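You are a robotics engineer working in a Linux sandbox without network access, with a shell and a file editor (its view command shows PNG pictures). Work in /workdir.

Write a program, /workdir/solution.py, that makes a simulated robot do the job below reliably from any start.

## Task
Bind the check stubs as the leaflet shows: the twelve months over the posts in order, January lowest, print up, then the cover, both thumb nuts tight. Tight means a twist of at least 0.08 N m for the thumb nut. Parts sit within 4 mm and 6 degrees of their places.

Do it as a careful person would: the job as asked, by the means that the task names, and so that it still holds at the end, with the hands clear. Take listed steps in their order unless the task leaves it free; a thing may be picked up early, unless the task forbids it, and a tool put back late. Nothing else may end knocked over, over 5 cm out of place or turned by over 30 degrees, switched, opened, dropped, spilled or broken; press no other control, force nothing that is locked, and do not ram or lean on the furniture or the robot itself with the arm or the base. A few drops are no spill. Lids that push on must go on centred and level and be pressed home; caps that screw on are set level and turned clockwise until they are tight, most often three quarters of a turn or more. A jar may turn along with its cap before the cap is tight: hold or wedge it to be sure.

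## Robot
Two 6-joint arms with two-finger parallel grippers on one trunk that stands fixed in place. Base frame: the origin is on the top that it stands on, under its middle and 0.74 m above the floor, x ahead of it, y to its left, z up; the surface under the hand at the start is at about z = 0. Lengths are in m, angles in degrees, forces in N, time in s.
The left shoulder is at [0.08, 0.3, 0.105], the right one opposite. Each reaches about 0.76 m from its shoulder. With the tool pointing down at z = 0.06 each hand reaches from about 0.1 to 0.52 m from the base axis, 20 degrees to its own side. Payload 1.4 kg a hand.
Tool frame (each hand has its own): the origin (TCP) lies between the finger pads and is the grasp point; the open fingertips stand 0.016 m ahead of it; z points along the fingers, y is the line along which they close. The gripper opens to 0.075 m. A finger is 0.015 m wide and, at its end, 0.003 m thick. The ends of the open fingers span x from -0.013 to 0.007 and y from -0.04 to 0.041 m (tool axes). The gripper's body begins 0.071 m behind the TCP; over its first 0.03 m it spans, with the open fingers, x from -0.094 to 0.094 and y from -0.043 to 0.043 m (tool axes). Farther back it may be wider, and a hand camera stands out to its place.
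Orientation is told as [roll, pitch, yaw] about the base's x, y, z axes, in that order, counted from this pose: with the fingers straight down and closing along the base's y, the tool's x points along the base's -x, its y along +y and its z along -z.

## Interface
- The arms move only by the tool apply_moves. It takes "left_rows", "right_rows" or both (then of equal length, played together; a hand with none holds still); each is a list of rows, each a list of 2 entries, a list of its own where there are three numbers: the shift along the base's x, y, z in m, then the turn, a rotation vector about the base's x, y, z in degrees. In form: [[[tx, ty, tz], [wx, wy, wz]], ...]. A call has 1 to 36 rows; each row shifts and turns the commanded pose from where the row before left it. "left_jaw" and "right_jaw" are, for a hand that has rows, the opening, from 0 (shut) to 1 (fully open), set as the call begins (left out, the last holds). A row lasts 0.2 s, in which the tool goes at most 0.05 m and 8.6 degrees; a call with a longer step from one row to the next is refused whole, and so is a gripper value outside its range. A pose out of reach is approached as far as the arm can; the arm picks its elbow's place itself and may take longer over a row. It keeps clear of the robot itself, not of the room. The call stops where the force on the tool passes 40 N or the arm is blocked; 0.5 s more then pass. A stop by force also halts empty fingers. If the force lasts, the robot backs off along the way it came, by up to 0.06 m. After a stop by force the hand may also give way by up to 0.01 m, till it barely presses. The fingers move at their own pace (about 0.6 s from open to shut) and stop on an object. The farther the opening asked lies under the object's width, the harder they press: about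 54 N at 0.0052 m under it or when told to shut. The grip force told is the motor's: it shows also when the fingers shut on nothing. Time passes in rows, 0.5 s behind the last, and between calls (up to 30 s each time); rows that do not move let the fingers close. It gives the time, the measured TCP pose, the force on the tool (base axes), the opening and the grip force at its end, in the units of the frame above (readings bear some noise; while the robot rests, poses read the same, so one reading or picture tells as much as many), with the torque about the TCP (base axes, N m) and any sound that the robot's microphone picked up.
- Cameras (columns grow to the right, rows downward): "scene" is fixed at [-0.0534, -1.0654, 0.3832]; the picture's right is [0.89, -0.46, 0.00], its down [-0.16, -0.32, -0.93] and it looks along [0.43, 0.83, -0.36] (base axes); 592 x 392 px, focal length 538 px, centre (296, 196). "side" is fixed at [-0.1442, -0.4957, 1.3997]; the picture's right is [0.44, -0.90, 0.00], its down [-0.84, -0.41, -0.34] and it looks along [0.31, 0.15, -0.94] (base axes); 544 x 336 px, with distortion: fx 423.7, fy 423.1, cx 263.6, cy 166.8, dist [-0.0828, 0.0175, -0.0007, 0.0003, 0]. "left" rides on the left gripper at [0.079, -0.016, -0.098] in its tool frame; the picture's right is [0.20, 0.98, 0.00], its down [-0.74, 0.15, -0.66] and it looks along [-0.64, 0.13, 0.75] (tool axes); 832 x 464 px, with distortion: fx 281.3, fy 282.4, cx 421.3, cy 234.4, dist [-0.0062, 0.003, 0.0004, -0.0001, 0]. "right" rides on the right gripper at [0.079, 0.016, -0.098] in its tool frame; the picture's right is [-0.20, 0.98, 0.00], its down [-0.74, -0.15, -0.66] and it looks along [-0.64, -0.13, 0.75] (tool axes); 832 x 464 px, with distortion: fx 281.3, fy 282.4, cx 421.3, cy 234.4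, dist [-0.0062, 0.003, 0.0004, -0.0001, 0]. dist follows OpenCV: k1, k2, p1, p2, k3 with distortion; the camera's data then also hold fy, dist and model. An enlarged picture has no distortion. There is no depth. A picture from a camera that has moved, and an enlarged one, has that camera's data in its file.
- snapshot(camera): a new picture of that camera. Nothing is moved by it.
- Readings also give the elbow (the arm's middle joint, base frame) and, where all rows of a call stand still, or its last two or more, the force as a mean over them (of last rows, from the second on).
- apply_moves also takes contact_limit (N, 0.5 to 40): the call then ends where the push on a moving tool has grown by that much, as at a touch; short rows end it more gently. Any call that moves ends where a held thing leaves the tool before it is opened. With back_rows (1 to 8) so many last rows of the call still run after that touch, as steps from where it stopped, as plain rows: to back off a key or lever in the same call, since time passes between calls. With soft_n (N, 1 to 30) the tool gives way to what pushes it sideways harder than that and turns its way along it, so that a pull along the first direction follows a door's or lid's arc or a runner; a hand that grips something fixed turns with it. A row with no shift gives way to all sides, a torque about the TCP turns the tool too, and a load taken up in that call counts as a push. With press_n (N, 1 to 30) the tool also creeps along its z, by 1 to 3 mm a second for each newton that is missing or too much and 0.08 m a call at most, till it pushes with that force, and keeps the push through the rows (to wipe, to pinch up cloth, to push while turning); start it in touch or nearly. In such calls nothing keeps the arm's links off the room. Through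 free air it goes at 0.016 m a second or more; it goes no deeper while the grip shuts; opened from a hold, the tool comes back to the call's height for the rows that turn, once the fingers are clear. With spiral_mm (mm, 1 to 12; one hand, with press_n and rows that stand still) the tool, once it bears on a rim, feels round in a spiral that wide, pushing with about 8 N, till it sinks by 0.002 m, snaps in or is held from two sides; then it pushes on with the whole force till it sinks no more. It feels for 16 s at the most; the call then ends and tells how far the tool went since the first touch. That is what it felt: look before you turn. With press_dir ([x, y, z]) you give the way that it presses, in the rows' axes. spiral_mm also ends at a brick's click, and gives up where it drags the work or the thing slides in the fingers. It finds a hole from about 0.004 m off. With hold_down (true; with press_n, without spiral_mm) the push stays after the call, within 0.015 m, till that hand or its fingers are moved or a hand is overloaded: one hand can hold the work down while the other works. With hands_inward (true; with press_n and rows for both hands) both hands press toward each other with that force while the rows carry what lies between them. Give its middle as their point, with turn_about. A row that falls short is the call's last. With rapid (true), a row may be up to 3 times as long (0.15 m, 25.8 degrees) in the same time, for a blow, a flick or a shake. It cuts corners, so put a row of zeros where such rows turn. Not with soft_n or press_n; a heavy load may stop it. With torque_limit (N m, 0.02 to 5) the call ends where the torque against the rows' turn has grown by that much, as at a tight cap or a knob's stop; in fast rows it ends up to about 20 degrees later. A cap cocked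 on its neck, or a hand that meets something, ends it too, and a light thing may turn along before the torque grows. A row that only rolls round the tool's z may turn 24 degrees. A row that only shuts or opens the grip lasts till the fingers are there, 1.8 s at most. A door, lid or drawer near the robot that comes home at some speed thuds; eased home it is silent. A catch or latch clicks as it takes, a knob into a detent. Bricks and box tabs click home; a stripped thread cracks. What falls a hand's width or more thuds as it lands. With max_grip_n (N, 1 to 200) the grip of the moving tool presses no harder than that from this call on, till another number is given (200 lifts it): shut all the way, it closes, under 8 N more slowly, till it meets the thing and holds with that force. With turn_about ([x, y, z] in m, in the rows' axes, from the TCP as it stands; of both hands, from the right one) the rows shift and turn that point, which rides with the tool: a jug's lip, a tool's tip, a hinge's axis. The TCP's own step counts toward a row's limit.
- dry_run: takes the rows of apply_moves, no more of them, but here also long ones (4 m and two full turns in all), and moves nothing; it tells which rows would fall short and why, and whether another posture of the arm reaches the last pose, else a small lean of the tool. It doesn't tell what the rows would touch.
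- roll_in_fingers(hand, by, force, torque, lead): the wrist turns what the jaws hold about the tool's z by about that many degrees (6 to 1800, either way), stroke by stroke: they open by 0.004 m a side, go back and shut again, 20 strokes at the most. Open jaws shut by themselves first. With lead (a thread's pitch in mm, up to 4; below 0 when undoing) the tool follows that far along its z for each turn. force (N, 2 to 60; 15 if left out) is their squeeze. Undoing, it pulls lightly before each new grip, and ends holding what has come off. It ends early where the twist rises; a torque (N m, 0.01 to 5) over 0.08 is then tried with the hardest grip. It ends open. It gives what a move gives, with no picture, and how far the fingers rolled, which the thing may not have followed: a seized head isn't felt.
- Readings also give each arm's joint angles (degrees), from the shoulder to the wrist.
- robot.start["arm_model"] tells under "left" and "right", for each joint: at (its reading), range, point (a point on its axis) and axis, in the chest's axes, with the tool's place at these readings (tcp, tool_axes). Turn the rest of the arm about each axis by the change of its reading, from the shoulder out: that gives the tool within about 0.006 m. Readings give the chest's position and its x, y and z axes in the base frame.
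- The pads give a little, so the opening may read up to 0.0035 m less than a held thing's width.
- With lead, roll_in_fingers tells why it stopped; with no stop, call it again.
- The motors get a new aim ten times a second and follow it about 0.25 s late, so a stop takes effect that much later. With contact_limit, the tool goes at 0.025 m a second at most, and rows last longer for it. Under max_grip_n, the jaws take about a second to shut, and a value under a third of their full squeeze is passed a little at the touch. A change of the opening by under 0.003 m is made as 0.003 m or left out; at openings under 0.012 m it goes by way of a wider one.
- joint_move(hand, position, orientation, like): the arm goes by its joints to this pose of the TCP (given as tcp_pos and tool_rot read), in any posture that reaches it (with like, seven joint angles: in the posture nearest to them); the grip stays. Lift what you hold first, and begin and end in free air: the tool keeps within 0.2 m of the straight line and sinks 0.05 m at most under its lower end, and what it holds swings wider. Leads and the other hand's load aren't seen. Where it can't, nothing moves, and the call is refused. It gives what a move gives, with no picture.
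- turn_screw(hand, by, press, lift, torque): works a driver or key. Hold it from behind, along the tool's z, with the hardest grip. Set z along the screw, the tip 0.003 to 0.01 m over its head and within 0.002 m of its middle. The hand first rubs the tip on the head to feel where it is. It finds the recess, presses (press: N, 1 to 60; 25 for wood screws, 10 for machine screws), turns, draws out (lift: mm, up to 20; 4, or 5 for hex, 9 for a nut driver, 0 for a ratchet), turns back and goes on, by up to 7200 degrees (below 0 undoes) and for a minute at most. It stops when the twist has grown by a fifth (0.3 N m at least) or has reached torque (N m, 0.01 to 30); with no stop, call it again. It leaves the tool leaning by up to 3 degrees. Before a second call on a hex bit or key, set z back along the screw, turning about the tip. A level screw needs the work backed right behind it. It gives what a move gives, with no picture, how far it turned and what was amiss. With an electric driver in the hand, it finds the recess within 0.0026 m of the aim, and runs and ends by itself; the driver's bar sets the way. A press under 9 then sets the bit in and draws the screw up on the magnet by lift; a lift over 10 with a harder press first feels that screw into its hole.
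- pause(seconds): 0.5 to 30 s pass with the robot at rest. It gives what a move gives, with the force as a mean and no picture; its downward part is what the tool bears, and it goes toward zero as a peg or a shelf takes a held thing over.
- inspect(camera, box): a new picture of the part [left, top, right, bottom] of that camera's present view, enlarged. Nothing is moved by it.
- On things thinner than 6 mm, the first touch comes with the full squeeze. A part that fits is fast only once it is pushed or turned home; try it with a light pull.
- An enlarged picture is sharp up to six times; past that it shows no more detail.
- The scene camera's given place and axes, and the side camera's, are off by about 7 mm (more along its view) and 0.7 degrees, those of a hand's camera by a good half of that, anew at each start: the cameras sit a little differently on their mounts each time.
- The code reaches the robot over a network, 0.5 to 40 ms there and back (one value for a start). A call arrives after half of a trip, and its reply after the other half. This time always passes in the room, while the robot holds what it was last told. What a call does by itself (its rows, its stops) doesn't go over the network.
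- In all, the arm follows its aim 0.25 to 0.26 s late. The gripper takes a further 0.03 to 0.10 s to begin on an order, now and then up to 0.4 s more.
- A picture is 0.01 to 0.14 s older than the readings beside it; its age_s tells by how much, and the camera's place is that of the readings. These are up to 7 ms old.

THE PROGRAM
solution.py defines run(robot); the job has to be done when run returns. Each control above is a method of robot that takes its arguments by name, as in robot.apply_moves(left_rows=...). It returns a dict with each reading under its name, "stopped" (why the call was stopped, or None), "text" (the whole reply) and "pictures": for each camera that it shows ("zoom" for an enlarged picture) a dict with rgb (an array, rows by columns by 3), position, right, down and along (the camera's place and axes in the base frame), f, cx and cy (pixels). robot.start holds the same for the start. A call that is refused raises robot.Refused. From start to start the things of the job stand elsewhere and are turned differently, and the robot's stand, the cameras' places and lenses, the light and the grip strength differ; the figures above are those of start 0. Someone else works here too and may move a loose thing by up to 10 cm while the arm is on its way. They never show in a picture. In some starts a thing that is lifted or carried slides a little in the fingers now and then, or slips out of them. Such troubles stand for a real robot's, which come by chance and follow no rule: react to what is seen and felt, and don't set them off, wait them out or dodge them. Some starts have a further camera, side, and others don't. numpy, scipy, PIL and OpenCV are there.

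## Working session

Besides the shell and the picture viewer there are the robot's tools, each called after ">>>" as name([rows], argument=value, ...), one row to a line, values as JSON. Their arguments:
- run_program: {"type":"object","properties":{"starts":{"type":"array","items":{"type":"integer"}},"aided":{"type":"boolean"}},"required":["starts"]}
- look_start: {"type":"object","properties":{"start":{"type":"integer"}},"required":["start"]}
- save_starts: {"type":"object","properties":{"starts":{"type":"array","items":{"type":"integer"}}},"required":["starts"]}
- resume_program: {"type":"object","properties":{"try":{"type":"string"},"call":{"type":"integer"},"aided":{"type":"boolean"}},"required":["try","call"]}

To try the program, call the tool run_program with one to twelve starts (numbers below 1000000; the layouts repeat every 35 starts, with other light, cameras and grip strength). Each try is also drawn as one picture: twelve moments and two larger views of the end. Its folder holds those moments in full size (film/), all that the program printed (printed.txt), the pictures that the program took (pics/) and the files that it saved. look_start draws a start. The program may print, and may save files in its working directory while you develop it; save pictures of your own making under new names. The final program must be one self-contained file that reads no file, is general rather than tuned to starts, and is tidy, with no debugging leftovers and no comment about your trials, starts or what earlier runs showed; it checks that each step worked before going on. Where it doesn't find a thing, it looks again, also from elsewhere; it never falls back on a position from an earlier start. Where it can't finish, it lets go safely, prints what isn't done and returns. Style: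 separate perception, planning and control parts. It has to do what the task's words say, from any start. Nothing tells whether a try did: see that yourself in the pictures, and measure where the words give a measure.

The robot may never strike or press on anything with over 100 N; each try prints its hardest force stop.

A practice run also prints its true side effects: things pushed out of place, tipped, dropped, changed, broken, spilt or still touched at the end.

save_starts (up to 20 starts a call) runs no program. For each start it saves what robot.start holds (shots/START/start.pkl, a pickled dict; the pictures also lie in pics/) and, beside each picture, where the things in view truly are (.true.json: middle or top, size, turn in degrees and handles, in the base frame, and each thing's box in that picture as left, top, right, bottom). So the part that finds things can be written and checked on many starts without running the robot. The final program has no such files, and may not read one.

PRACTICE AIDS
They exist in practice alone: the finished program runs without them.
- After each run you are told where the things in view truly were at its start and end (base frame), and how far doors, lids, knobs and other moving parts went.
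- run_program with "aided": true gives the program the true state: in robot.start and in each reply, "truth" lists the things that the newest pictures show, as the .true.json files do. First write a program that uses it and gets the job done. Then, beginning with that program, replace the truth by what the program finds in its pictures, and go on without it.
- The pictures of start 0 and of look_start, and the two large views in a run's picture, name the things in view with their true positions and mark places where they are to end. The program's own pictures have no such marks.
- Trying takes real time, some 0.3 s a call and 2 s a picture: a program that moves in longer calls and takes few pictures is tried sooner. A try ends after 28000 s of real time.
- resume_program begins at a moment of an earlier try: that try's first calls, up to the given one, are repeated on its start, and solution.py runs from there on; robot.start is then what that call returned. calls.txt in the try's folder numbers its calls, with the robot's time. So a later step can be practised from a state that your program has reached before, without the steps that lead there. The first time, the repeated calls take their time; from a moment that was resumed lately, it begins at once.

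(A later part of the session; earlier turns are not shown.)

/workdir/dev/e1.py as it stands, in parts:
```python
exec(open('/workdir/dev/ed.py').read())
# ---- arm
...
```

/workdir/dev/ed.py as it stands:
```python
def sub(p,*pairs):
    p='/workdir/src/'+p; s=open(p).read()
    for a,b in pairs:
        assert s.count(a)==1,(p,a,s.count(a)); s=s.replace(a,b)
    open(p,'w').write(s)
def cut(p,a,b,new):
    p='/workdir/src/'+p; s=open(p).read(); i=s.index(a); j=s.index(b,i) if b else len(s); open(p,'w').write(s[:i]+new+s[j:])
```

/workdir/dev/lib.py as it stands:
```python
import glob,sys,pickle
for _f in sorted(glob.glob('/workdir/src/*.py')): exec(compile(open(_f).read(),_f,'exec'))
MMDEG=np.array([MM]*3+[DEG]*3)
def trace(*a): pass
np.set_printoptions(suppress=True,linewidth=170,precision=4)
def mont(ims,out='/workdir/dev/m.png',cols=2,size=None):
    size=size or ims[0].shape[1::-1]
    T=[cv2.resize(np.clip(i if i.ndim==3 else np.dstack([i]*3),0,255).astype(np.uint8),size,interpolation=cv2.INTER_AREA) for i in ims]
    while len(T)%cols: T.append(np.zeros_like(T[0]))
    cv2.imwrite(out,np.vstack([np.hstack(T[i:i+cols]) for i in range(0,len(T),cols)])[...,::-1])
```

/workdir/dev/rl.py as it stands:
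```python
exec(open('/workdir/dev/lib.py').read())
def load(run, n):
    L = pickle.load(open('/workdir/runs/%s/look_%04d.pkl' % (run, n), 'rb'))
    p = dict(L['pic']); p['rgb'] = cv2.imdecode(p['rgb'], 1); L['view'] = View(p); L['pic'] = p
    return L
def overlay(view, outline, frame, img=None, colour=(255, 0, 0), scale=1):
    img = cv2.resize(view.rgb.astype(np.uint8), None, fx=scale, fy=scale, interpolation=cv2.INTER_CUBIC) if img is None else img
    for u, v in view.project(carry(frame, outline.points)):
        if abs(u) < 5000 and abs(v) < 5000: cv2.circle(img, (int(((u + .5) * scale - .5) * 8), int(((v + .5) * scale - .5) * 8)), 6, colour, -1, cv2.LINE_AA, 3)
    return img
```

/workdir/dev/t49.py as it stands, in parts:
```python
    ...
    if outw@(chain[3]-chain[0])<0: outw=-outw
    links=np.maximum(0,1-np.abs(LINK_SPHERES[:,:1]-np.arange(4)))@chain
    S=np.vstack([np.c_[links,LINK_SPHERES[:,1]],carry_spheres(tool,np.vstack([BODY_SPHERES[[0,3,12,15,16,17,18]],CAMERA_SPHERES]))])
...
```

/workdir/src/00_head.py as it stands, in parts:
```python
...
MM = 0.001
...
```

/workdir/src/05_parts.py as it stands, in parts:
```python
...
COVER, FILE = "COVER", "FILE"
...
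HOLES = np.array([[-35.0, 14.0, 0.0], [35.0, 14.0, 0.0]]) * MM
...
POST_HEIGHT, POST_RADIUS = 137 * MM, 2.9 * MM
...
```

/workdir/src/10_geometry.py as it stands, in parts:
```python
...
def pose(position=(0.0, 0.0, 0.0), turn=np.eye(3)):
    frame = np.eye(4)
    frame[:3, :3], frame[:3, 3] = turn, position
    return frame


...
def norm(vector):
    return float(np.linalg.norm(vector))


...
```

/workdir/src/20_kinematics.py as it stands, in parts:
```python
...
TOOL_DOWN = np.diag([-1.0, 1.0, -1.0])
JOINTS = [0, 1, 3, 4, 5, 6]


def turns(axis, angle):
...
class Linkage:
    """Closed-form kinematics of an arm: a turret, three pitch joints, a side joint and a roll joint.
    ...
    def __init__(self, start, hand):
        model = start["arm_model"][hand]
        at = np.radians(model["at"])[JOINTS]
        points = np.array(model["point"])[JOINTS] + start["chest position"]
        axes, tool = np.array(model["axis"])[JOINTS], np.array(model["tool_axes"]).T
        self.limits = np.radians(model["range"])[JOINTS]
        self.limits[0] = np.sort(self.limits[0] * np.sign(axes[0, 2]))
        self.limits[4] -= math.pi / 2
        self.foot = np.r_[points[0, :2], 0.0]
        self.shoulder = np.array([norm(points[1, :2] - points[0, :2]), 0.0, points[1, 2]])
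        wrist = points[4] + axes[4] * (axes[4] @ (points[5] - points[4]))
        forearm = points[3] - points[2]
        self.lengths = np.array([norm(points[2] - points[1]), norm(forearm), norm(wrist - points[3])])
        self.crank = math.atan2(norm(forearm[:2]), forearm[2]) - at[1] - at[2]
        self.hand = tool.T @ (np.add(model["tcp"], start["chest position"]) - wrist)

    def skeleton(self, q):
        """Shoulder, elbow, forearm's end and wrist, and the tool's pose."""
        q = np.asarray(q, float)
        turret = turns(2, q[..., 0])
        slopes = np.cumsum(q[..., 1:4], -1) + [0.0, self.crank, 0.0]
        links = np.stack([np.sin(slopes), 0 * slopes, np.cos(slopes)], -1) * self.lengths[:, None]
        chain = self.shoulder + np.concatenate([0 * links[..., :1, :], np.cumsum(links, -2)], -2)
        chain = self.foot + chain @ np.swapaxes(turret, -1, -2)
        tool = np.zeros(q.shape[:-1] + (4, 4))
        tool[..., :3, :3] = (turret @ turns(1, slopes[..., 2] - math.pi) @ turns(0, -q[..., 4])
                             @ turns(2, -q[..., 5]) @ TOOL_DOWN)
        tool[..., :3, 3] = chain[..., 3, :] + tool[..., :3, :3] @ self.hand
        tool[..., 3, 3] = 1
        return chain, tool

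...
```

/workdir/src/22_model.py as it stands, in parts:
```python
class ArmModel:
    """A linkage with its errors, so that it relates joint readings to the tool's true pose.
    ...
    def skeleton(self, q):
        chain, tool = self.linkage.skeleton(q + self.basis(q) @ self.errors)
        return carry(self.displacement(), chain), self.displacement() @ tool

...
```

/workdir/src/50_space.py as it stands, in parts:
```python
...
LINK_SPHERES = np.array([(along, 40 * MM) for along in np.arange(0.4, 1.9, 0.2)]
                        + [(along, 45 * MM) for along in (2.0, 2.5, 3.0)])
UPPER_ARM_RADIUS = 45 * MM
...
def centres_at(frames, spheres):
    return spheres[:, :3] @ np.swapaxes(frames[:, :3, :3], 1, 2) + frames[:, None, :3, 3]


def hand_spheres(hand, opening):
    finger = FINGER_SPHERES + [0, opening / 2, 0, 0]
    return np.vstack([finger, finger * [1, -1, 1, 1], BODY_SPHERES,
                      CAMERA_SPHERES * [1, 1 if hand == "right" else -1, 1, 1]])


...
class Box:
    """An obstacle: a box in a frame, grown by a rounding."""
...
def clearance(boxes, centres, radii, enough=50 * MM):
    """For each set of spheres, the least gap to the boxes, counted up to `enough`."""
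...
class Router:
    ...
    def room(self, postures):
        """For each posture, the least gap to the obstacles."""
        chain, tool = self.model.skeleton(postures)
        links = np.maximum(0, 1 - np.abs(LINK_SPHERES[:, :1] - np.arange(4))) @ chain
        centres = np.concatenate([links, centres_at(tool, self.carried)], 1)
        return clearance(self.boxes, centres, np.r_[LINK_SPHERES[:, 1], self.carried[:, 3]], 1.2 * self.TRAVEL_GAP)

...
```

```bash
cd /workdir; cat src/22_model.py src/40_belief.py; cat dev/tr.sh; cat dev/mockall.sh
```

```text
class ArmModel:
    """A linkage with its errors, so that it relates joint readings to the tool's true pose.

    The errors are: joint offsets, joint drift, flex under gravity, the turret's backlash, a nudge of the foot.
    """
    OFFSETS, DRIFT, FLEX, BACKLASH, FOOT = slice(0, 6), slice(6, 12), slice(12, 16), 16, slice(17, 23)
    TYPICAL = np.r_[np.zeros(12), np.array([0.1, 0.15, 0.6, 0.9, -0.1]) * DEG, np.zeros(6)]
    DRIFT_SPREAD = np.array([0.12, 0.08, 0.1, 0.15, 0.15, 0.25]) * DEG
    SPREAD = np.r_[np.full(6, 2 * DEG), DRIFT_SPREAD, np.array([0.1, 0.1, 0.4, 0.4, 0.07]) * DEG,
                   np.full(3, 10 * MM), np.array([0.3, 0.8, 0.01]) * DEG]
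    WEIGHTS = np.array([12.7, 9.8, 8.3, 5.9])

    def __init__(self, start, hand):
        self.linkage = Linkage(start, hand)
        self.home = self.linkage.joints(read_pose(start, hand))
        self.errors = self.TYPICAL.copy()
        self.mount = camera_mount(hand)
        self.slack = 0.0

    def gravity(self, q):
        """Torques of the arm's own weight on the three pitch joints and the side joint."""
        chain, tool = self.linkage.skeleton(q)
        hand = tool[..., :3, 3] + tool[..., :3, :3] @ np.array([-0.04, 0.0, -0.09])
        centres = np.stack([(chain[..., 0, :] + chain[..., 1, :]) / 2, (chain[..., 1, :] + chain[..., 2, :]) / 2,
                            chain[..., 3, :], hand], -2)
        turret = turns(2, q[..., 0])
        centres, chain = centres @ turret, chain @ turret
        torques = [(centres[..., j:, 0] - chain[..., j:j + 1, 0]) @ self.WEIGHTS[j:] for j in range(3)]
        aside = centres[..., 3, 1] - chain[..., 3, 1]
        torques.append(-aside * self.WEIGHTS[3] * np.cos(q[..., 1:4].sum(-1)))
        return np.stack(torques, -1)

    def basis(self, q):
        """How the true joint angles depend on the errors."""
        basis = np.zeros(q.shape + (len(self.errors),))
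        basis[..., self.OFFSETS] = basis[..., self.DRIFT] = np.eye(6)
        basis[..., 1:5, self.FLEX] = self.gravity(q)[..., None] * np.eye(4)
        basis[..., 0, self.BACKLASH] = self.slack
        return basis

    def foot(self):
        return nudge(pose(self.linkage.foot), self.errors[self.FOOT])

    def displacement(self):
        return self.foot() @ pose(-self.linkage.foot)

    def skeleton(self, q):
        chain, tool = self.linkage.skeleton(q + self.basis(q) @ self.errors)
        return carry(self.displacement(), chain), self.displacement() @ tool

    def forward(self, q):
        return self.skeleton(q)[1]

    def joints(self, tool):
        """The readings at which the tool truly has this pose."""
        true = self.linkage.joints(inverse(self.displacement()) @ tool)
        rough = true - self.basis(true) @ self.errors
        return true - self.basis(rough) @ self.errors

    def margin(self, tool):
        return self.linkage.margin(self.joints(tool))

    def camera_slopes(self, q):
        """The camera's pose, and how it is nudged by the errors and by a nudge of its mount."""
        camera, *varied = self.forward(q + np.vstack([np.zeros(6), 1e-5 * np.eye(6)])) @ self.mount
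        slopes = np.array([difference(camera, other) for other in varied]).T / 1e-5 @ self.basis(q)
        slopes[:, self.FOOT] = adjoint(inverse(self.foot()) @ camera)
        return camera, np.hstack([slopes, np.eye(6)])
class Belief:
    """An extended Kalman filter over the arms' errors, the cameras' mounts and the poses of things."""
    ARM_SPREAD = np.r_[ArmModel.SPREAD, np.array([3.0, 3.0, 6.0]) * MM, np.full(3, 0.4 * DEG)]
    DOUBTED = np.r_[np.full(3, 5 * MM), np.full(3, 2 * DEG)]
    NOISE_FLOOR = np.diag(np.r_[np.full(3, 0.1 * MM), np.full(3, 0.05 * DEG)] ** 2)

    def __init__(self, models):
        self.models = models
        self.things = {}
        self.postures = {}
        self.covariance = np.diag(np.tile(self.ARM_SPREAD, len(models)) ** 2)
        self.slots = dict(zip(models, np.split(np.arange(len(self.covariance)), len(models))))

    def doubt(self):
        """Keeps the estimates but drops the trust in them, so that the same pictures can be weighed anew."""
        self.covariance = np.diag(np.r_[np.tile(self.ARM_SPREAD, len(self.models)) / 2,
                                        np.tile(self.DOUBTED, len(self.slots) - len(self.models))] ** 2)

    def place(self, name, frame, spread):
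        """Begins afresh with a thing: it is at `frame`, give or take `spread` in its own axes."""
        if name not in self.slots:
            self.slots[name] = len(self.covariance) + np.arange(6)
            self.covariance = np.pad(self.covariance, (0, 6))
        self.things[name] = frame
        self.covariance[self.slots[name]] = 0
        self.covariance[:, self.slots[name]] = 0
        self.loosen([name], spread)

    def attach(self, name, base, frame, spread):
        """Begins afresh with a thing that rests on another: it shares that one's doubt, and has `spread` on top."""
        self.place(name, frame, np.zeros(6))
        own, other, slopes = self.slots[name], self.slots[base], adjoint(inverse(self.things[base]) @ frame)
        self.covariance[own] = slopes @ self.covariance[other]
        self.covariance[:, own] = self.covariance[:, other] @ slopes.T
        self.loosen([name], spread)

    def forget(self, name):
        self.things.pop(name, None)

    def loosen(self, names, spread):
        """Things may have moved together by about so much, in the axes of the first of them."""
        slopes = np.zeros((len(self.covariance), 6))
        for name in names:
            slopes[self.slots[name]] = adjoint(inverse(self.things[names[0]]) @ self.things[name]) * spread
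        self.covariance += slopes @ slopes.T

    def spread(self, name):
        return np.sqrt(self.covariance[self.slots[name], self.slots[name]])

    def moved(self, hand, path):
        """An arm has gone along a path of joint readings: its backlash shifts and its drift is drawn anew."""
        path = np.array([self.postures.get(hand, path[0]), *path])
        model, steps, self.postures[hand] = self.models[hand], np.diff(path, axis=0), path[-1]
        for step in steps[:, 0]:
            model.slack = float(np.clip(model.slack + step / (0.1 * DEG), -1, 1))
        kept = np.exp(-np.minimum(np.abs(steps).sum(0), 2 * DEG) / (15 * DEG) - norm(path[-1] - path[0]) / (50 * DEG))
        slots = self.slots[hand][ArmModel.DRIFT]
        model.errors[ArmModel.DRIFT] *= kept
        self.covariance[slots] *= kept[:, None]
        self.covariance[:, slots] *= kept
        self.covariance[slots, slots] += (1 - kept ** 2) * ArmModel.DRIFT_SPREAD ** 2

    def prediction(self, hand, q, name):
        """A thing's pose in a hand camera's frame, and how it is nudged by the state."""
        camera, camera_slopes = self.models[hand].camera_slopes(q)
        frame = inverse(camera) @ self.things[name]
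        slopes = np.zeros((6, len(self.covariance)))
        slopes[:, self.slots[hand]] = -adjoint(frame) @ camera_slopes
        slopes[:, self.slots[name]] = np.eye(6)
        return frame, slopes

    def expect(self, hand, q, name):
        """A thing's pose in a hand camera's frame, and the covariance of that."""
        frame, slopes = self.prediction(hand, q, name)
        return frame, slopes @ self.covariance @ slopes.T + self.NOISE_FLOOR

    def surprise(self, hand, q, name, fit):
        """The squared Mahalanobis distance of a fit from what was expected."""
        frame, covariance = self.expect(hand, q, name)
        miss = difference(frame, fit.frame)
        return float(miss @ np.linalg.solve(np.eye(6) + fit.information @ covariance, fit.information @ miss))

    def see(self, hand, q, name, fit):
        frame, slopes = self.prediction(hand, q, name)
        self.update(slopes, difference(frame, fit.frame), fit.information)

    def see_fingers(self, hand, fit):
        tool = inverse(self.models[hand].mount)
        slopes = np.zeros((6, len(self.covariance)))
        slopes[:, self.slots[hand][-6:]] = -adjoint(tool)
        self.update(slopes, difference(tool, fit.frame), fit.information)

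    def trust_home(self, hand, spread):
        """Takes it that in its home posture the tool lies about where it is read."""
        model = self.models[hand]
        q = model.home
        slopes = np.zeros((6, len(self.covariance)))
        slopes[:, self.slots[hand][:-6]] = adjoint(inverse(model.mount)) @ model.camera_slopes(q)[1][:, :-6]
        miss = difference(model.forward(q), model.linkage.forward(q))
        self.update(slopes, miss, np.diag([spread ** -2] * 3 + [0.0] * 3))

    def know(self, name, frame, information):
        """Takes in what is known of a thing's pose from elsewhere than a picture."""
        slopes = np.zeros((6, len(self.covariance)))
        slopes[:, self.slots[name]] = np.eye(6)
        self.update(slopes, difference(self.things[name], frame), information)

    def update(self, slopes, miss, information):
        shared = self.covariance @ slopes.T
        gain = shared @ np.linalg.solve(np.eye(6) + information @ (slopes @ shared + self.NOISE_FLOOR), information)
        step = gain @ miss
        self.covariance -= gain @ shared.T
        self.covariance = (self.covariance + self.covariance.T) / 2
        for hand, model in self.models.items():
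            model.errors += step[self.slots[hand][:-6]]
            model.mount = nudge(model.mount, step[self.slots[hand][-6:]])
        for name, frame in self.things.items():
            self.things[name] = nudge(frame, step[self.slots[name]])
# tr.sh RUN FROM TO
awk -v a=$2 -v b=$3 '/^#[0-9]+ /{n=substr($1,2)+0} n>=a && n<=b' /workdir/runs/$1/trace.txt | sed 's/the torque grew by the amount asked; the commanded pose is now the measured one/TQ/; s/max_grip_n/g/; s/right_jaw/j/; s/left_jaw/j/; s/  */ /g' | cut -c1-${4:-230}
cd /workdir/dev; (python3 mock.py $(seq 0 2 34) > a.txt &  python3 mock.py $(seq 1 2 33) > b.txt; wait); sort -n a.txt b.txt > all.txt; python3 - <<'F'
import re
for l in open('/workdir/dev/all.txt'):
    p=l.strip().split(' | '); print(' '.join(p[0].split()[:2]),'re',l.count('>'),'maxc',max(map(float,re.findall(r' c([\d.]+|inf)',l))),'fall',max(map(int,re.findall(r' f(\d+)',l))),[x for x in p if 'NO' in x.replace('NOV','') or x.count('>')>1 or 'EARLY' in x or 'SLID' in x])
F
```

```bash
cd /workdir; cp -r src bak/src_e; cat > /tmp/e.py <<'F'
exec(open('/workdir/dev/ed.py').read())
sub('20_kinematics.py',
('''        """Shoulder, elbow, forearm's end and wrist, and the tool's pose."""''',
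 '''        """Shoulder, elbow, forearm's end, wrist and the motor that stands out from it; and the tool's pose."""'''),
('''        slopes = np.cumsum(q[..., 1:4], -1) + [0.0, self.crank, 0.0]
''','''        slopes = np.cumsum(q[..., 1:4], -1)[..., [0, 1, 2, 2]] + [0.0, self.crank, 0.0, -math.pi / 2]
'''),
('''norm(wrist - points[3])])''','''norm(wrist - points[3]), WRIST_MOTOR])'''),
('''JOINTS = [0, 1, 3, 4, 5, 6]
''','''JOINTS = [0, 1, 3, 4, 5, 6]
WRIST_MOTOR = 72 * MM
'''))
sub('50_space.py',
('''                        + [(along, 45 * MM) for along in (2.0, 2.5, 3.0)])''',
 '''                        + [(along, 45 * MM) for along in (2.0, 2.5, 3.0)] + [(along, 36 * MM) for along in (3.5, 4.0)])'''),
('np.arange(4))) @ chain','np.arange(5))) @ chain'))
F
python3 /tmp/e.py; sed -i 's/np.arange(4))/np.arange(5))/' dev/t49.py; python3 dev/t49.py; grep -n "skeleton\|lengths" src/*.py dev/mock.py; python3 -c "
exec(open('/workdir/dev/rl.py').read())
st=pickle.load(open('/workdir/runs/024_start207/start.pkl','rb'));print(Linkage(st,'right').lengths,Linkage(st,'right').hand)"
```

```text
[-25.1716  29.8735  75.5166  74.8105   0.0989   0.3284] (392, 592, 3)
[-25.1716  29.8735  75.5166  74.8105   0.0989   0.3284] (333, 544, 3)
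[-109.9971   28.8793   76.8329   58.7884   -0.1758   89.7404] (392, 592, 3)
[-109.9971   28.8793   76.8329   58.7884   -0.1758   89.7404] (333, 544, 3)
src/20_kinematics.py:49:        self.lengths = np.array([norm(points[2] - points[1]), norm(forearm), norm(wrist - points[3]), WRIST_MOTOR])
src/20_kinematics.py:53:    def skeleton(self, q):
src/20_kinematics.py:58:        links = np.stack([np.sin(slopes), 0 * slopes, np.cos(slopes)], -1) * self.lengths[:, None]
src/20_kinematics.py:69:        return self.skeleton(q)[1]
src/20_kinematics.py:79:        out = np.hypot(wrist[..., 0], wrist[..., 1]) - self.shoulder[0] - self.lengths[2] * np.sin(pitch)
src/20_kinematics.py:80:        up = wrist[..., 2] - self.shoulder[2] - self.lengths[2] * np.cos(pitch)
src/20_kinematics.py:81:        upper, fore = self.lengths[:2]
src/22_model.py:22:        chain, tool = self.linkage.skeleton(q)
src/22_model.py:47:    def skeleton(self, q):
src/22_model.py:48:        chain, tool = self.linkage.skeleton(q + self.basis(q) @ self.errors)
src/22_model.py:52:        return self.skeleton(q)[1]
src/50_space.py:85:        chain, tool = self.model.skeleton(postures)
src/50_space.py:92:        chain, tool = self.model.linkage.skeleton(postures)
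src/52_obstacles.py:20:            chain, tool = model.skeleton(posture(other, PARKED))
src/58_nut_plans.py:37:        lengths = (12, 10, 8, 6, 4, 2)
src/58_nut_plans.py:39:                          for steps in lengths])
src/58_nut_plans.py:41:        return [Stroke(costs[length, first, index], hand, spun[first, index], lengths[length] * self.SPIN)
[0.264  0.2522 0.074  0.072 ] [0.044  0.     0.1663]
```

View /workdir/dev/m.png

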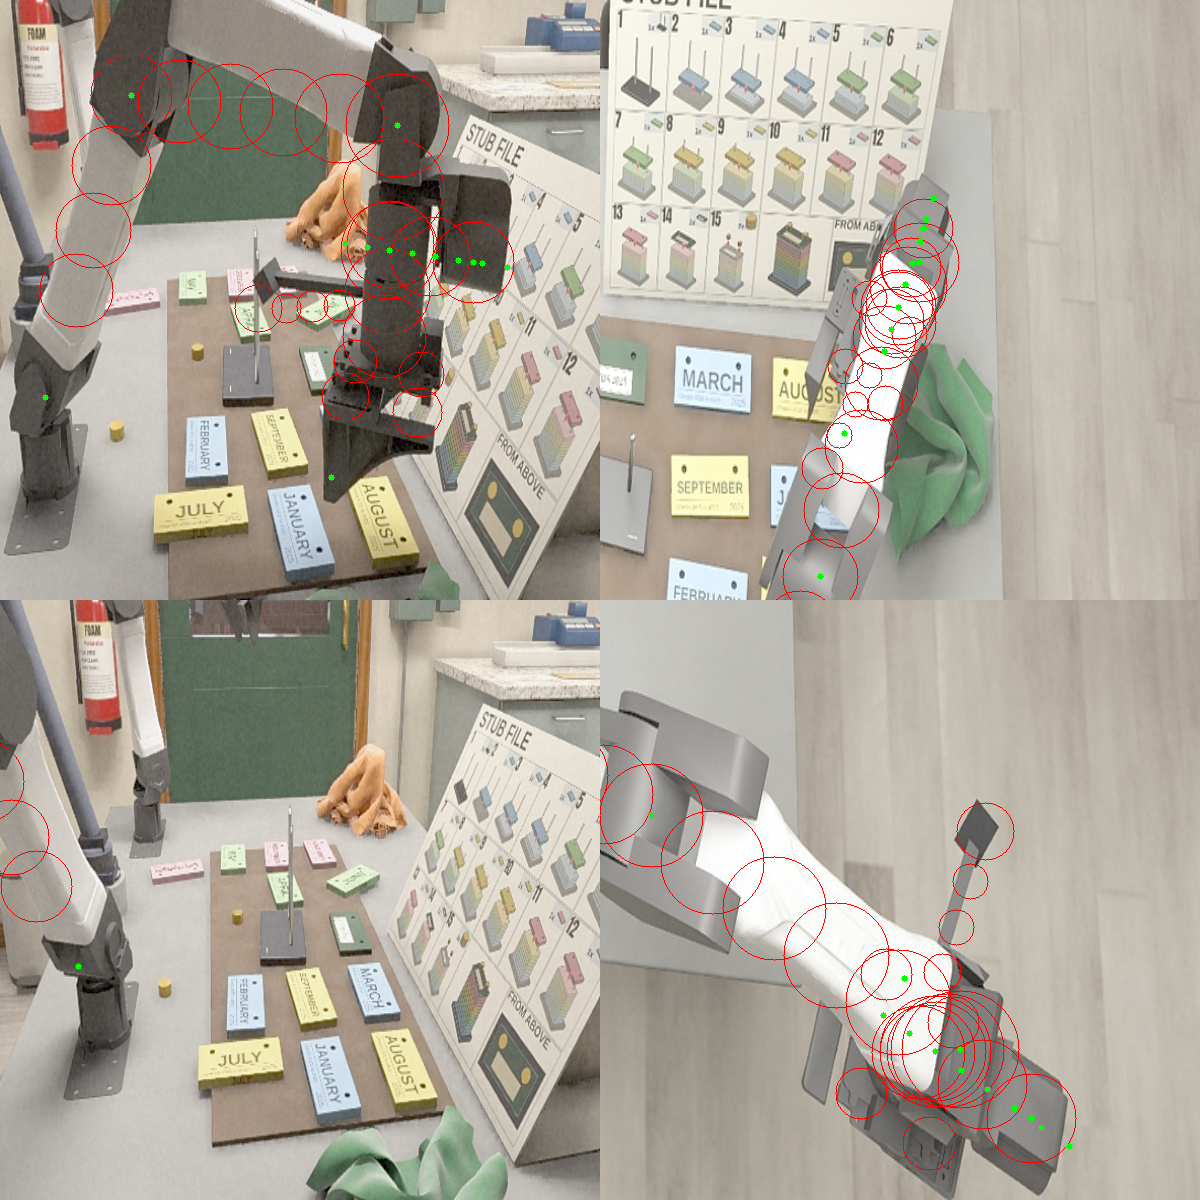

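```bash
cd /workdir; sed -i 's/(along, 36 \* MM) for along in (3.5, 4.0)/(along, 38 * MM) for along in (3.5, 4.0)/' src/50_space.py; bash dev/tr.sh 024_start207 0 50 200; cat dev/mock.py
```

```text
#1 l apply 11 d [-90.2 118.5 187.1] t 2 [308.8 414.4 300.4] F [1.1, 0.6, 1.8] T [0.02, -0.01, 0.0] w 75.0 0 
#2 r apply 11 d [ -90.8 -118.6 180.4] t 5 [ 308. -413.5 299.2] F [2.4, -1.0, 1.7] T [-0.01, -0.03, 0.04] w 75.0 0 
#3 l apply 17 d [-18.9 22. -21.7] t 9 [287.9 437.6 279. ] F [0.5, 0.0, -0.9] T [0.02, -0.02, 0.0] w 75.0 0.1 
#4 snapshot left
#5 l apply 16 d [ -17. -467.6 -32.8] t 13 [270.8 -28.5 248.2] F [-2.5, 2.1, -2.9] T [-0.02, -0.02, -0.01] w 75.0 0.1 
#6 snapshot left
#7 l apply 10 d [107.6 248.2 22. ] t 16 [379.8 215.3 267.1] F [2.6, 1.1, 2.9] T [0.02, 0.06, -0.04] w 75.0 0 
#8 snapshot left
#9 l apply 7 d [-21.9 -31.6 -27.5] t 18 [357.3 186.5 240.8] F [1.1, -0.3, 2.4] T [0.06, 0.09, 0.04] w 75.0 0 
#10 snapshot left
#11 l apply 33 d [-48.7 270.5 -0. ] t 25 [308.1 457.5 241.4] F [-1.4, -0.7, -0.6] T [0.01, 0.0, 0.02] w 75.0 0 
#12 snapshot left
#13 l apply 20 d [ -1.1 -42.3 59.6] t 30 [307.7 413.6 299.4] F [-1.9, -0.1, -4.0] T [0.01, -0.04, -0.06] w 75.0 0.1 
#14 r apply 18 d [-53. 78.9 -67.5] t 34 [ 254.6 -337.7 233.9] F [0.4, -1.0, 0.6] T [-0.03, 0.01, -0.01] w 75.0 0 
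#15 snapshot right
#16 r apply 19 d [-36.1 497.3 19. ] t 39 [215.7 159.4 253.2] F [-1.9, -2.2, -2.0] T [-0.01, 0.0, 0.04] w 75.0 0 
#17 snapshot right
#18 r apply 25 d [ -34.4 -670.7 -18.5] t 44 [ 184.6 -510.9 233.4] F [2.0, -0.3, -0.5] T [-0.02, 0.01, 0.01] w 75.0 0 
#19 snapshot right
#20 r apply 13 d [124.1 367.9 7.3] t 47 [ 306.6 -142.3 240.4] F [0.0, -1.3, 0.0] T [0.01, 0.02, 0.03] w 75.0 0 
#21 snapshot right
#22 r apply 13 d [ 88.1 -379.5 34.6] t 51 [ 394.1 -520.8 276.6] F [0.8, -1.5, 1.1] T [0.08, -0.01, 0.01] w 75.0 0 
#23 snapshot right
#24 r apply 14 d [-203.9 276.8 -186.4] t 73 [ 190.9 -244. 89.8] F [2.5, 0.7, 1.5] T [0.01, 0.03, -0.04] w 75.0 0 
#25 snapshot right
follow FILE True 0.816 146 [ 1.16 1.92 -1.36 -0.44 0.12 -0.16] 19.8
saw FEB FIL JAN JUL MAR SEP
#26 inspect right [276, 26, 442, 119]
find nut 0.993 140 0.874 False
#27 r apply 15 d [ 99.6 244. 2.1] t 80 [291.9 -0.5 94.6] F [0.8, 0.2, -0.2] T [-0.01, 0.03, 0.0] w 75.0 0 
#28 snapshot right
follow FILE False 0.81 307 [ 1.32 0.28 -1.66 -0.2 -0.11 -0.11] 42.1
saw APR DEC JUN MAR MAY NOV
#29 inspect right [177, 78, 336, 167]
find nut 0.887 126 0.962 False
CHECKPOINT call 29 stack 0 real 177 s
MOVE JANUARY 1.42 right [-0.42 0. -0.91] [19.07 0. 8.7 ] 0.065 False 
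#30 r apply 1 {'g': 200, 'j': 0.8666666666666667} d [0. 0. 0.] t 82 [291.5 -0.3 94.6] F [-0.6, -0.2, 0.6] T [0.0, -0.01, -0.01] w 65.0 0 
#31 r apply 19 d [ 55.8 -450.2 -27. ] t 86 [ 348.4 -451.2 66.7] F [0.2, 0.0, 1.2] T [-0.02, 0.01, 0.03] w 65.0 0 
#32 snapshot right
follow FILE False 0 0 [0. 0. 0. 0. 0. 0.] inf
saw AUG FEB JAN JUL
#33 r apply 4 {'contact_limit': 14.0} d [ -2.9 2.1 -30.2] t 89 [ 345.1 -449.1 35.9] F [0.7, 0.3, 1.2] T [0.0, 0.04, 0.03] w 65.0 0 
#34 snapshot right
follow FILE False 0 0 [0. 0. 0. 0. 0. 0.] inf
saw AUG JAN JUL
#35 r apply 1 d [ 0.8 0.7 -0.4] t 90 [ 345.9 -448.6 34.4] F [1.8, -1.1, 1.4] T [0.0, 0.03, 0.05] w 65.0 0 
#36 r apply 1 d [0.4 0.9 1.1] t 90 [ 345.4 -447.7 34. ] F [2.4, -1.8, -0.4] T [0.03, 0.04, 0.04] w 65.0 0 
#37 r apply 2 {'contact_limit': 14.0} d [ 0.8 0. -11.5] t 91 [ 345.6 -448.2 25.4] F [0.6, -0.3, 1.0] T [0.01, 0.02, 0.0] w 65.0 0.1 
#38 r apply 1 d [ 0.6 0.3 -2.9] t 92 [ 346.7 -447.1 22.9] F [-3.8, 1.8, -0.2] T [-0.02, -0.03, 0.05] w 65.0 0 
#39 r apply 1 d [-0.5 -0.7 -0.4] t 93 [ 345.9 -448.7 22.8] F [2.0, -1.7, 1.0] T [0.0, 0.03, 0.0] w 65.0 0 
#40 r apply 1 {'g': 20.0, 'j': 0.0} d [0. 0. 0.] t 95 [ 346.7 -446.9 22.8] F [-2.8, 2.9, 0.1] T [-0.06, -0.11, -0.04] w 51.6 15.6 
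#41 r apply 5 d [ 0.7 0.7 43.9] t 96 [ 347.5 -446.3 62.7] F [-0.3, -0.2, -1.6] T [0.0, -0.02, 0.0] w 51.6 16.1 
#42 snapshot right
held 1 140 [-0.17 0.32 0.41 0.04 -0.36 0.43]
follow FILE False 0 0 [0. 0. 0. 0. 0. 0.] inf
saw AUG FEB JUL
#43 r apply 11 d [-86.5 285.3 120.6] t 99 [ 261.4 -162.9 183.9] F [2.3, 0.3, 0.5] T [-0.03, 0.0, 0.0] w 51.6 15.6 
#44 snapshot right
held 0.979 137 [ 0.01 -0. -0.04 0.23 0.01 -0.04]
follow FILE False 0.922 259 [-0.55 -1.86 -3.05 0.07 0.14 0.15] 78.3
saw APR COV FEB MAR
#45 snapshot right
held 0.986 138 [ 0.01 -0. 0.01 -0.03 0.04 -0. ]
follow FILE False 0.933 263 [-0.06 -1.07 -6.78 0.52 -0.15 0.23] 82.5
saw APR COV FEB MAR
SETBACK the file is not where it was
CHECKPOINT call 45 stack 0 real 231 s
#46 r apply 12 d [134.7 45.2 57.8] t 104 [ 393.7 -116.4 240.9] F [-6.5, -0.4, -3.1] T [-0.02, 0.01, 0.01] w 51.6 15.8 
#47 snapshot right
held 0.843 118 [-0.17 0.23 -0.01 -0.39 -0.78 -0.07]
saw APR COV DEC MAR SEP
#48 r apply 9 d [ 7.6 53.8 12.6] t 107 [401.7 -63.8 250.5] F [1.2, 0.4, 0.9] T [0.0, 0.02, 0.0] w 51.6 16.2 
#49 snapshot right
held 0.893 125 [ 0.15 0.04 -0.14 -0.04 0.26 0.1 ]
saw APR COV FEB JUL JUN MAR SEP
CHECKPOINT call 49 stack 0 real 245 s
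#50 snapshot right
held 0.871 122 [-0.01 0.01 -0. -0.02 -0.03 0.02]
follow FILE True 0.87 355 [ 1.16 0.24 0.59 -0.24 0.99 -0.2 ] 11.8
saw APR COV FEB FIL JUL JUN MAR SEP
from t22 import *
NOM=truth(3)
def true_frame(t,h):
    # tilt direction unknown: level at the highest point's height for tilted things
    return flat_pose(*t['centre'][:2],t['centre'][2]+h/2,t['yaw']*DEG)
def mock(s):
    st=pickle.load(open(f'/workdir/shots/{s}/start.pkl','rb')); T=truth(s); B=Belief({h:ArmModel(st,h) for h in HANDS}); S=Scene(B)
    for h,m in B.models.items(): B.trust_home(h,3*MM)
    d=np.median([np.subtract(T[k]['centre'],NOM[k]['centre'])[:2] for k in T if 'pad' in k and k in NOM and abs(T[k]['yaw']+90)<7 and abs(NOM[k]['yaw']+90)<7],0); d=np.round(d/.05)*.05
    S.mat=flat_pose(.299+d[0],-.097+d[1],MAT_TOP,0); S.leaflet=S.mat@pose((.164,-.235,-MAT_TOP)); S.cloths=[(S.mat@flat_pose(.02,-.46,-.006,0),np.array([.22,.18])),(S.mat@flat_pose(.24,.47,-.006,0),np.array([.24,.2]))]
    for n in LEAVES:
        if key(n) in T:
            f=true_frame(T[key(n)],size_of(n)[2]); f[2,3]=max(f[2,3],size_of(n)[2]+(MAT_TOP if S.ground_under(n,f)!=0 else 0)); B.place(n,f,np.zeros(6))
    B.place(FILE,flat_pose(*T['stub file']['centre'][:2],.018,T['stub file']['yaw']*DEG),np.zeros(6))
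    for n,t in zip(NUTS,[t for k,t in T.items() if 'nut' in k]): B.place(n,true_frame(t,.013),np.zeros(6))
    return S,st
def describe(g):
    z=g.tool[:3,2]; s=1 if g.tool[1,1]>0 else -1; return '%s%+d a%d'%(g.hand[0],s,round(-math.atan2(z[0]*s,-z[2])/DEG))
def act(S,P,n,mv):
    g,spot=mv.grip,mv.spot; m=S.belief.models[g.hand]; a=m.joints(raised(APPROACH)@S.things[n]@g.tool); txt=''
    if router_for(S,g.hand,g.opening).route(posture(g.hand,PARKED),a) is None: txt+=' NOROUTE1'
    if mv.slid: S.belief.place(n,spot,np.zeros(6)); return txt+' SLID>'
    c,lean,low=P.threading(g.hand,n,g.tool[None]); b=m.joints((P.over_posts(n,HOVER)@lean[0] if spot is None else raised(APPROACH)@spot)@g.tool)
    S.belief.forget(n); S.held=Held(n,inverse(g.tool@m.mount))
    if router_for(S,g.hand,.052).route(a,b) is None: txt+=' NOROUTE2'
    S.held=None; txt+=' '+describe(g)+' u%d'%(g.tool[0,3]/MM)
    if spot is None: return txt+' c%.1f f%d'%(mv.cost,(low[0]+POST_HEIGHT-stack_height(S.stack))/MM)
    S.belief.place(n,spot,np.zeros(6)); return txt+' >'
def act_nut(S,P,n,mv):
    g,spot=mv.grip,mv.spot; m=S.belief.models[g.hand]; a=m.joints(raised(APPROACH)@S.things[n]@g.tool); txt=''
    if router_for(S,g.hand,g.opening).route(posture(g.hand,PARKED),a) is None: txt+=' NOROUTE1'
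    S.belief.forget(n); S.held=Held(n,inverse(g.tool@m.mount))
    if spot is None: st,=P.strokes(g.hand,n,g.tool[None]); b=m.joints(S.seat(n)@raised(P.OVERHEAD)@st.tool)
    else: b=m.joints(raised(APPROACH)@spot@g.tool)
    if router_for(S,g.hand,.018).route(a,b) is None: txt+=' NOROUTE2'
    S.held=None; txt+=' %s l%d'%(g.hand[0],round(math.degrees(math.atan2(-g.tool[2,0],-g.tool[2,2]))))
    if spot is not None: S.belief.place(n,P.rest(n,spot),np.zeros(6)); return txt+' >'
    S.put_on_post(n,S.seat(n)@raised(NUT_HOME)); b=P.best_stroke(n)
    return txt+' c%.1f m%d S%s%d/%d c%.1f'%(mv.cost,round(st.angle/DEG),b.hand[0],round(math.degrees(math.atan2(-b.tool[2,0],-b.tool[2,2]))),round(b.angle/DEG),b.cost)
def shifted(S): pass
if __name__=='__main__':
  for s in map(int,sys.argv[1:]):
    S,st=mock(s); PL,PN=LeafPlanner(S),NutPlanner(S); out=[]; t=time.time()
    of=lambda n:(PN,act_nut) if n in NUTS else (PL,act)
    for n in LEAVES+NUTS:
        for o in S.loose_parts():
            mv=o!=n and of(o)[0].precaution(o)
            if mv: out.append('EARLY '+o[:3]+of(o)[1](S,of(o)[0],o,mv))
        txt=n[:3]; P,A=of(n)
        for k in range(3):
            mv=P.plan(n)
            if mv.grip is None: txt+=' NONE'; break
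            txt+=A(S,P,n,mv)
            if mv.spot is None: break
        if n in LEAVES: S.stack.append(n)
        if n==COVER: S.belief.place(COVER,S.things[FILE]@raised(stack_height(S.stack)),np.zeros(6))
        out.append(txt)
    print(s,'%.0fs'%(time.time()-t),' | '.join(out),flush=True)
```

```bash
cd /workdir; cat > dev/t50.py <<'F'
exec(open('/workdir/dev/rl.py').read())
def check(run,ns):
    st=pickle.load(open('/workdir/runs/%s/start.pkl'%run,'rb'))
    S=pickle.load(open(sorted(glob.glob('/workdir/runs/%s/state_*.pkl'%run),key=lambda f:int(f.split('_')[-1][:-4]))[0],'rb'))
    prev=None
    for n in ns:
        try: L=load(run,n)
        except Exception: continue
        m=ArmModel(st,L['hand']); m.errors=S['belief']['models'][L['hand']][0]
        t=[x for x in (L['truth'] or []) if 'file' in x.get('name','')]
        f=S['belief']['things'][FILE]; posts=[Box(f,p,p+Z*POST_HEIGHT,POST_RADIUS) for p in HOLES]
        txt=''
        if prev is not None and prev['hand']==L['hand']:
            q=np.linspace(prev['q'],L['q'],80); ch,tool=m.skeleton(q)
            txt='motor gap %.0f  hand gap %.0f'%(clearance(posts,ch[:,4:5],np.array([.033]),1).min()/MM, clearance(posts,centres_at(tool,hand_spheres(L['hand'],.075)),hand_spheres(L['hand'],.075)[:,3],1).min()/MM)
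        print(run,n,L['hand'],txt,[(x.get('centre'),x.get('yaw')) for x in t]); prev=L
check('024_start207',range(4,50)); check('024_start177',range(4,50))
F
python3 dev/t50.py
```

```text
024_start207 4 left  [([0.32, -0.145, 0.081], -90.0), ([0.445, -0.145, 0.01], -92.0)]
024_start207 6 left motor gap 247  hand gap 105 [([0.32, -0.145, 0.081], -90.0), ([0.445, -0.145, 0.01], -92.0)]
024_start207 8 left motor gap 247  hand gap 105 [([0.32, -0.145, 0.081], -90.0), ([0.445, -0.145, 0.01], -92.0)]
024_start207 10 left motor gap 447  hand gap 284 [([0.32, -0.145, 0.081], -90.0), ([0.445, -0.145, 0.01], -92.0)]
024_start207 12 left motor gap 418  hand gap 284 [([0.32, -0.145, 0.081], -90.0), ([0.445, -0.145, 0.01], -92.0)]
024_start207 15 right  [([0.32, -0.145, 0.081], -90.0), ([0.445, -0.145, 0.01], -92.0)]
024_start207 17 right motor gap 234  hand gap 76 [([0.32, -0.145, 0.081], -90.0), ([0.445, -0.145, 0.01], -92.0)]
024_start207 19 right motor gap 239  hand gap 83 [([0.32, -0.145, 0.081], -90.0), ([0.445, -0.145, 0.01], -92.0)]
024_start207 21 right motor gap 174  hand gap 69 [([0.32, -0.145, 0.081], -90.0), ([0.445, -0.145, 0.01], -92.0)]
024_start207 23 right motor gap 174  hand gap 69 [([0.32, -0.145, 0.081], -90.0), ([0.445, -0.145, 0.01], -92.0)]
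024_start207 25 right motor gap 74  hand gap 46 [([0.32, -0.145, 0.081], -90.0), ([0.445, -0.145, 0.01], -92.0)]
024_start207 26 right motor gap 74  hand gap 74 [([0.32, -0.145, 0.081], -90.0), ([0.445, -0.145, 0.01], -92.0)]
024_start207 28 right motor gap 72  hand gap -14 [([0.32, -0.145, 0.081], -90.0), ([0.445, -0.145, 0.01], -92.0)]
024_start207 29 right motor gap 139  hand gap 28 [([0.32, -0.145, 0.081], -90.0), ([0.445, -0.145, 0.01], -92.0)]
024_start207 32 right motor gap 129  hand gap -6 [([0.32, -0.145, 0.081], -90.0), ([0.445, -0.145, 0.01], -92.0)]
024_start207 34 right motor gap 392  hand gap 208 [([0.32, -0.145, 0.081], -90.0), ([0.445, -0.145, 0.01], -92.0)]
024_start207 42 right motor gap 390  hand gap 208 [([0.32, -0.145, 0.081], -90.0), ([0.445, -0.145, 0.01], -92.0)]
024_start207 44 right motor gap 151  hand gap 7 [([0.32, -0.145, 0.081], -90.0), ([0.445, -0.145, 0.01], -92.0)]
024_start207 45 right motor gap 151  hand gap 36 [([0.32, -0.145, 0.081], -90.0), ([0.445, -0.145, 0.01], -92.0)]
024_start207 47 right motor gap 151  hand gap 35 [([0.32, -0.145, 0.081], -90.0), ([0.445, -0.145, 0.01], -92.0)]
024_start207 49 right motor gap 224  hand gap 47 [([0.32, -0.145, 0.081], -90.0), ([0.445, -0.145, 0.01], -92.0)]
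024_start177 4 left  [([0.32, -0.145, 0.081], -90.0), ([0.445, -0.145, 0.01], -92.0)]
024_start177 6 left motor gap 250  hand gap 112 [([0.32, -0.145, 0.081], -90.0), ([0.445, -0.145, 0.01], -92.0)]
024_start177 8 left motor gap 250  hand gap 112 [([0.32, -0.145, 0.081], -90.0), ([0.445, -0.145, 0.01], -92.0)]
024_start177 10 left motor gap 451  hand gap 282 [([0.32, -0.145, 0.081], -90.0), ([0.445, -0.145, 0.01], -92.0)]
024_start177 12 left motor gap 418  hand gap 282 [([0.32, -0.145, 0.081], -90.0), ([0.445, -0.145, 0.01], -92.0)]
024_start177 15 right  [([0.32, -0.145, 0.081], -90.0), ([0.445, -0.145, 0.01], -92.0)]
024_start177 17 right motor gap 238  hand gap 78 [([0.32, -0.145, 0.081], -90.0), ([0.445, -0.145, 0.01], -92.0)]
024_start177 19 right motor gap 243  hand gap 88 [([0.32, -0.145, 0.081], -90.0), ([0.445, -0.145, 0.01], -92.0)]
024_start177 21 right motor gap 175  hand gap 71 [([0.32, -0.145, 0.081], -90.0), ([0.445, -0.145, 0.01], -92.0)]
024_start177 23 right motor gap 175  hand gap 71 [([0.32, -0.145, 0.081], -90.0), ([0.445, -0.145, 0.01], -92.0)]
024_start177 25 right motor gap 138  hand gap 4 [([0.32, -0.145, 0.081], -90.0), ([0.445, -0.145, 0.01], -92.0)]
024_start177 26 right motor gap 139  hand gap 30 [([0.32, -0.145, 0.081], -90.0), ([0.445, -0.145, 0.01], -92.0)]
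024_start177 28 right motor gap 139  hand gap 30 [([0.32, -0.145, 0.081], -90.0), ([0.445, -0.145, 0.01], -92.0)]
024_start177 29 right motor gap 189  hand gap 33 [([0.32, -0.145, 0.081], -90.0), ([0.445, -0.145, 0.01], -92.0)]
024_start177 32 right motor gap 102  hand gap -24 [([0.32, -0.145, 0.081], -90.0), ([0.445, -0.145, 0.01], -92.0)]
024_start177 34 right motor gap 391  hand gap 208 [([0.32, -0.145, 0.081], -90.0), ([0.445, -0.145, 0.01], -92.0)]
024_start177 41 right motor gap 392  hand gap 208 [([0.32, -0.145, 0.081], -90.0), ([0.445, -0.145, 0.01], -92.0)]
024_start177 43 right motor gap 155  hand gap 9 [([0.32, -0.145, 0.081], -90.0), ([0.445, -0.145, 0.01], -92.0)]
024_start177 44 right motor gap 155  hand gap 36 [([0.32, -0.145, 0.081], -90.0), ([0.445, -0.145, 0.01], -92.0)]
024_start177 46 right motor gap 155  hand gap 36 [([0.32, -0.145, 0.081], -90.0), ([0.445, -0.145, 0.01], -92.0)]
024_start177 48 right motor gap 226  hand gap 51 [([0.32, -0.145, 0.081], -90.0), ([0.445, -0.145, 0.01], -92.0)]
024_start177 49 right motor gap 240  hand gap 83 [([0.32, -0.145, 0.081], -90.0), ([0.445, -0.145, 0.01], -92.0)]
```

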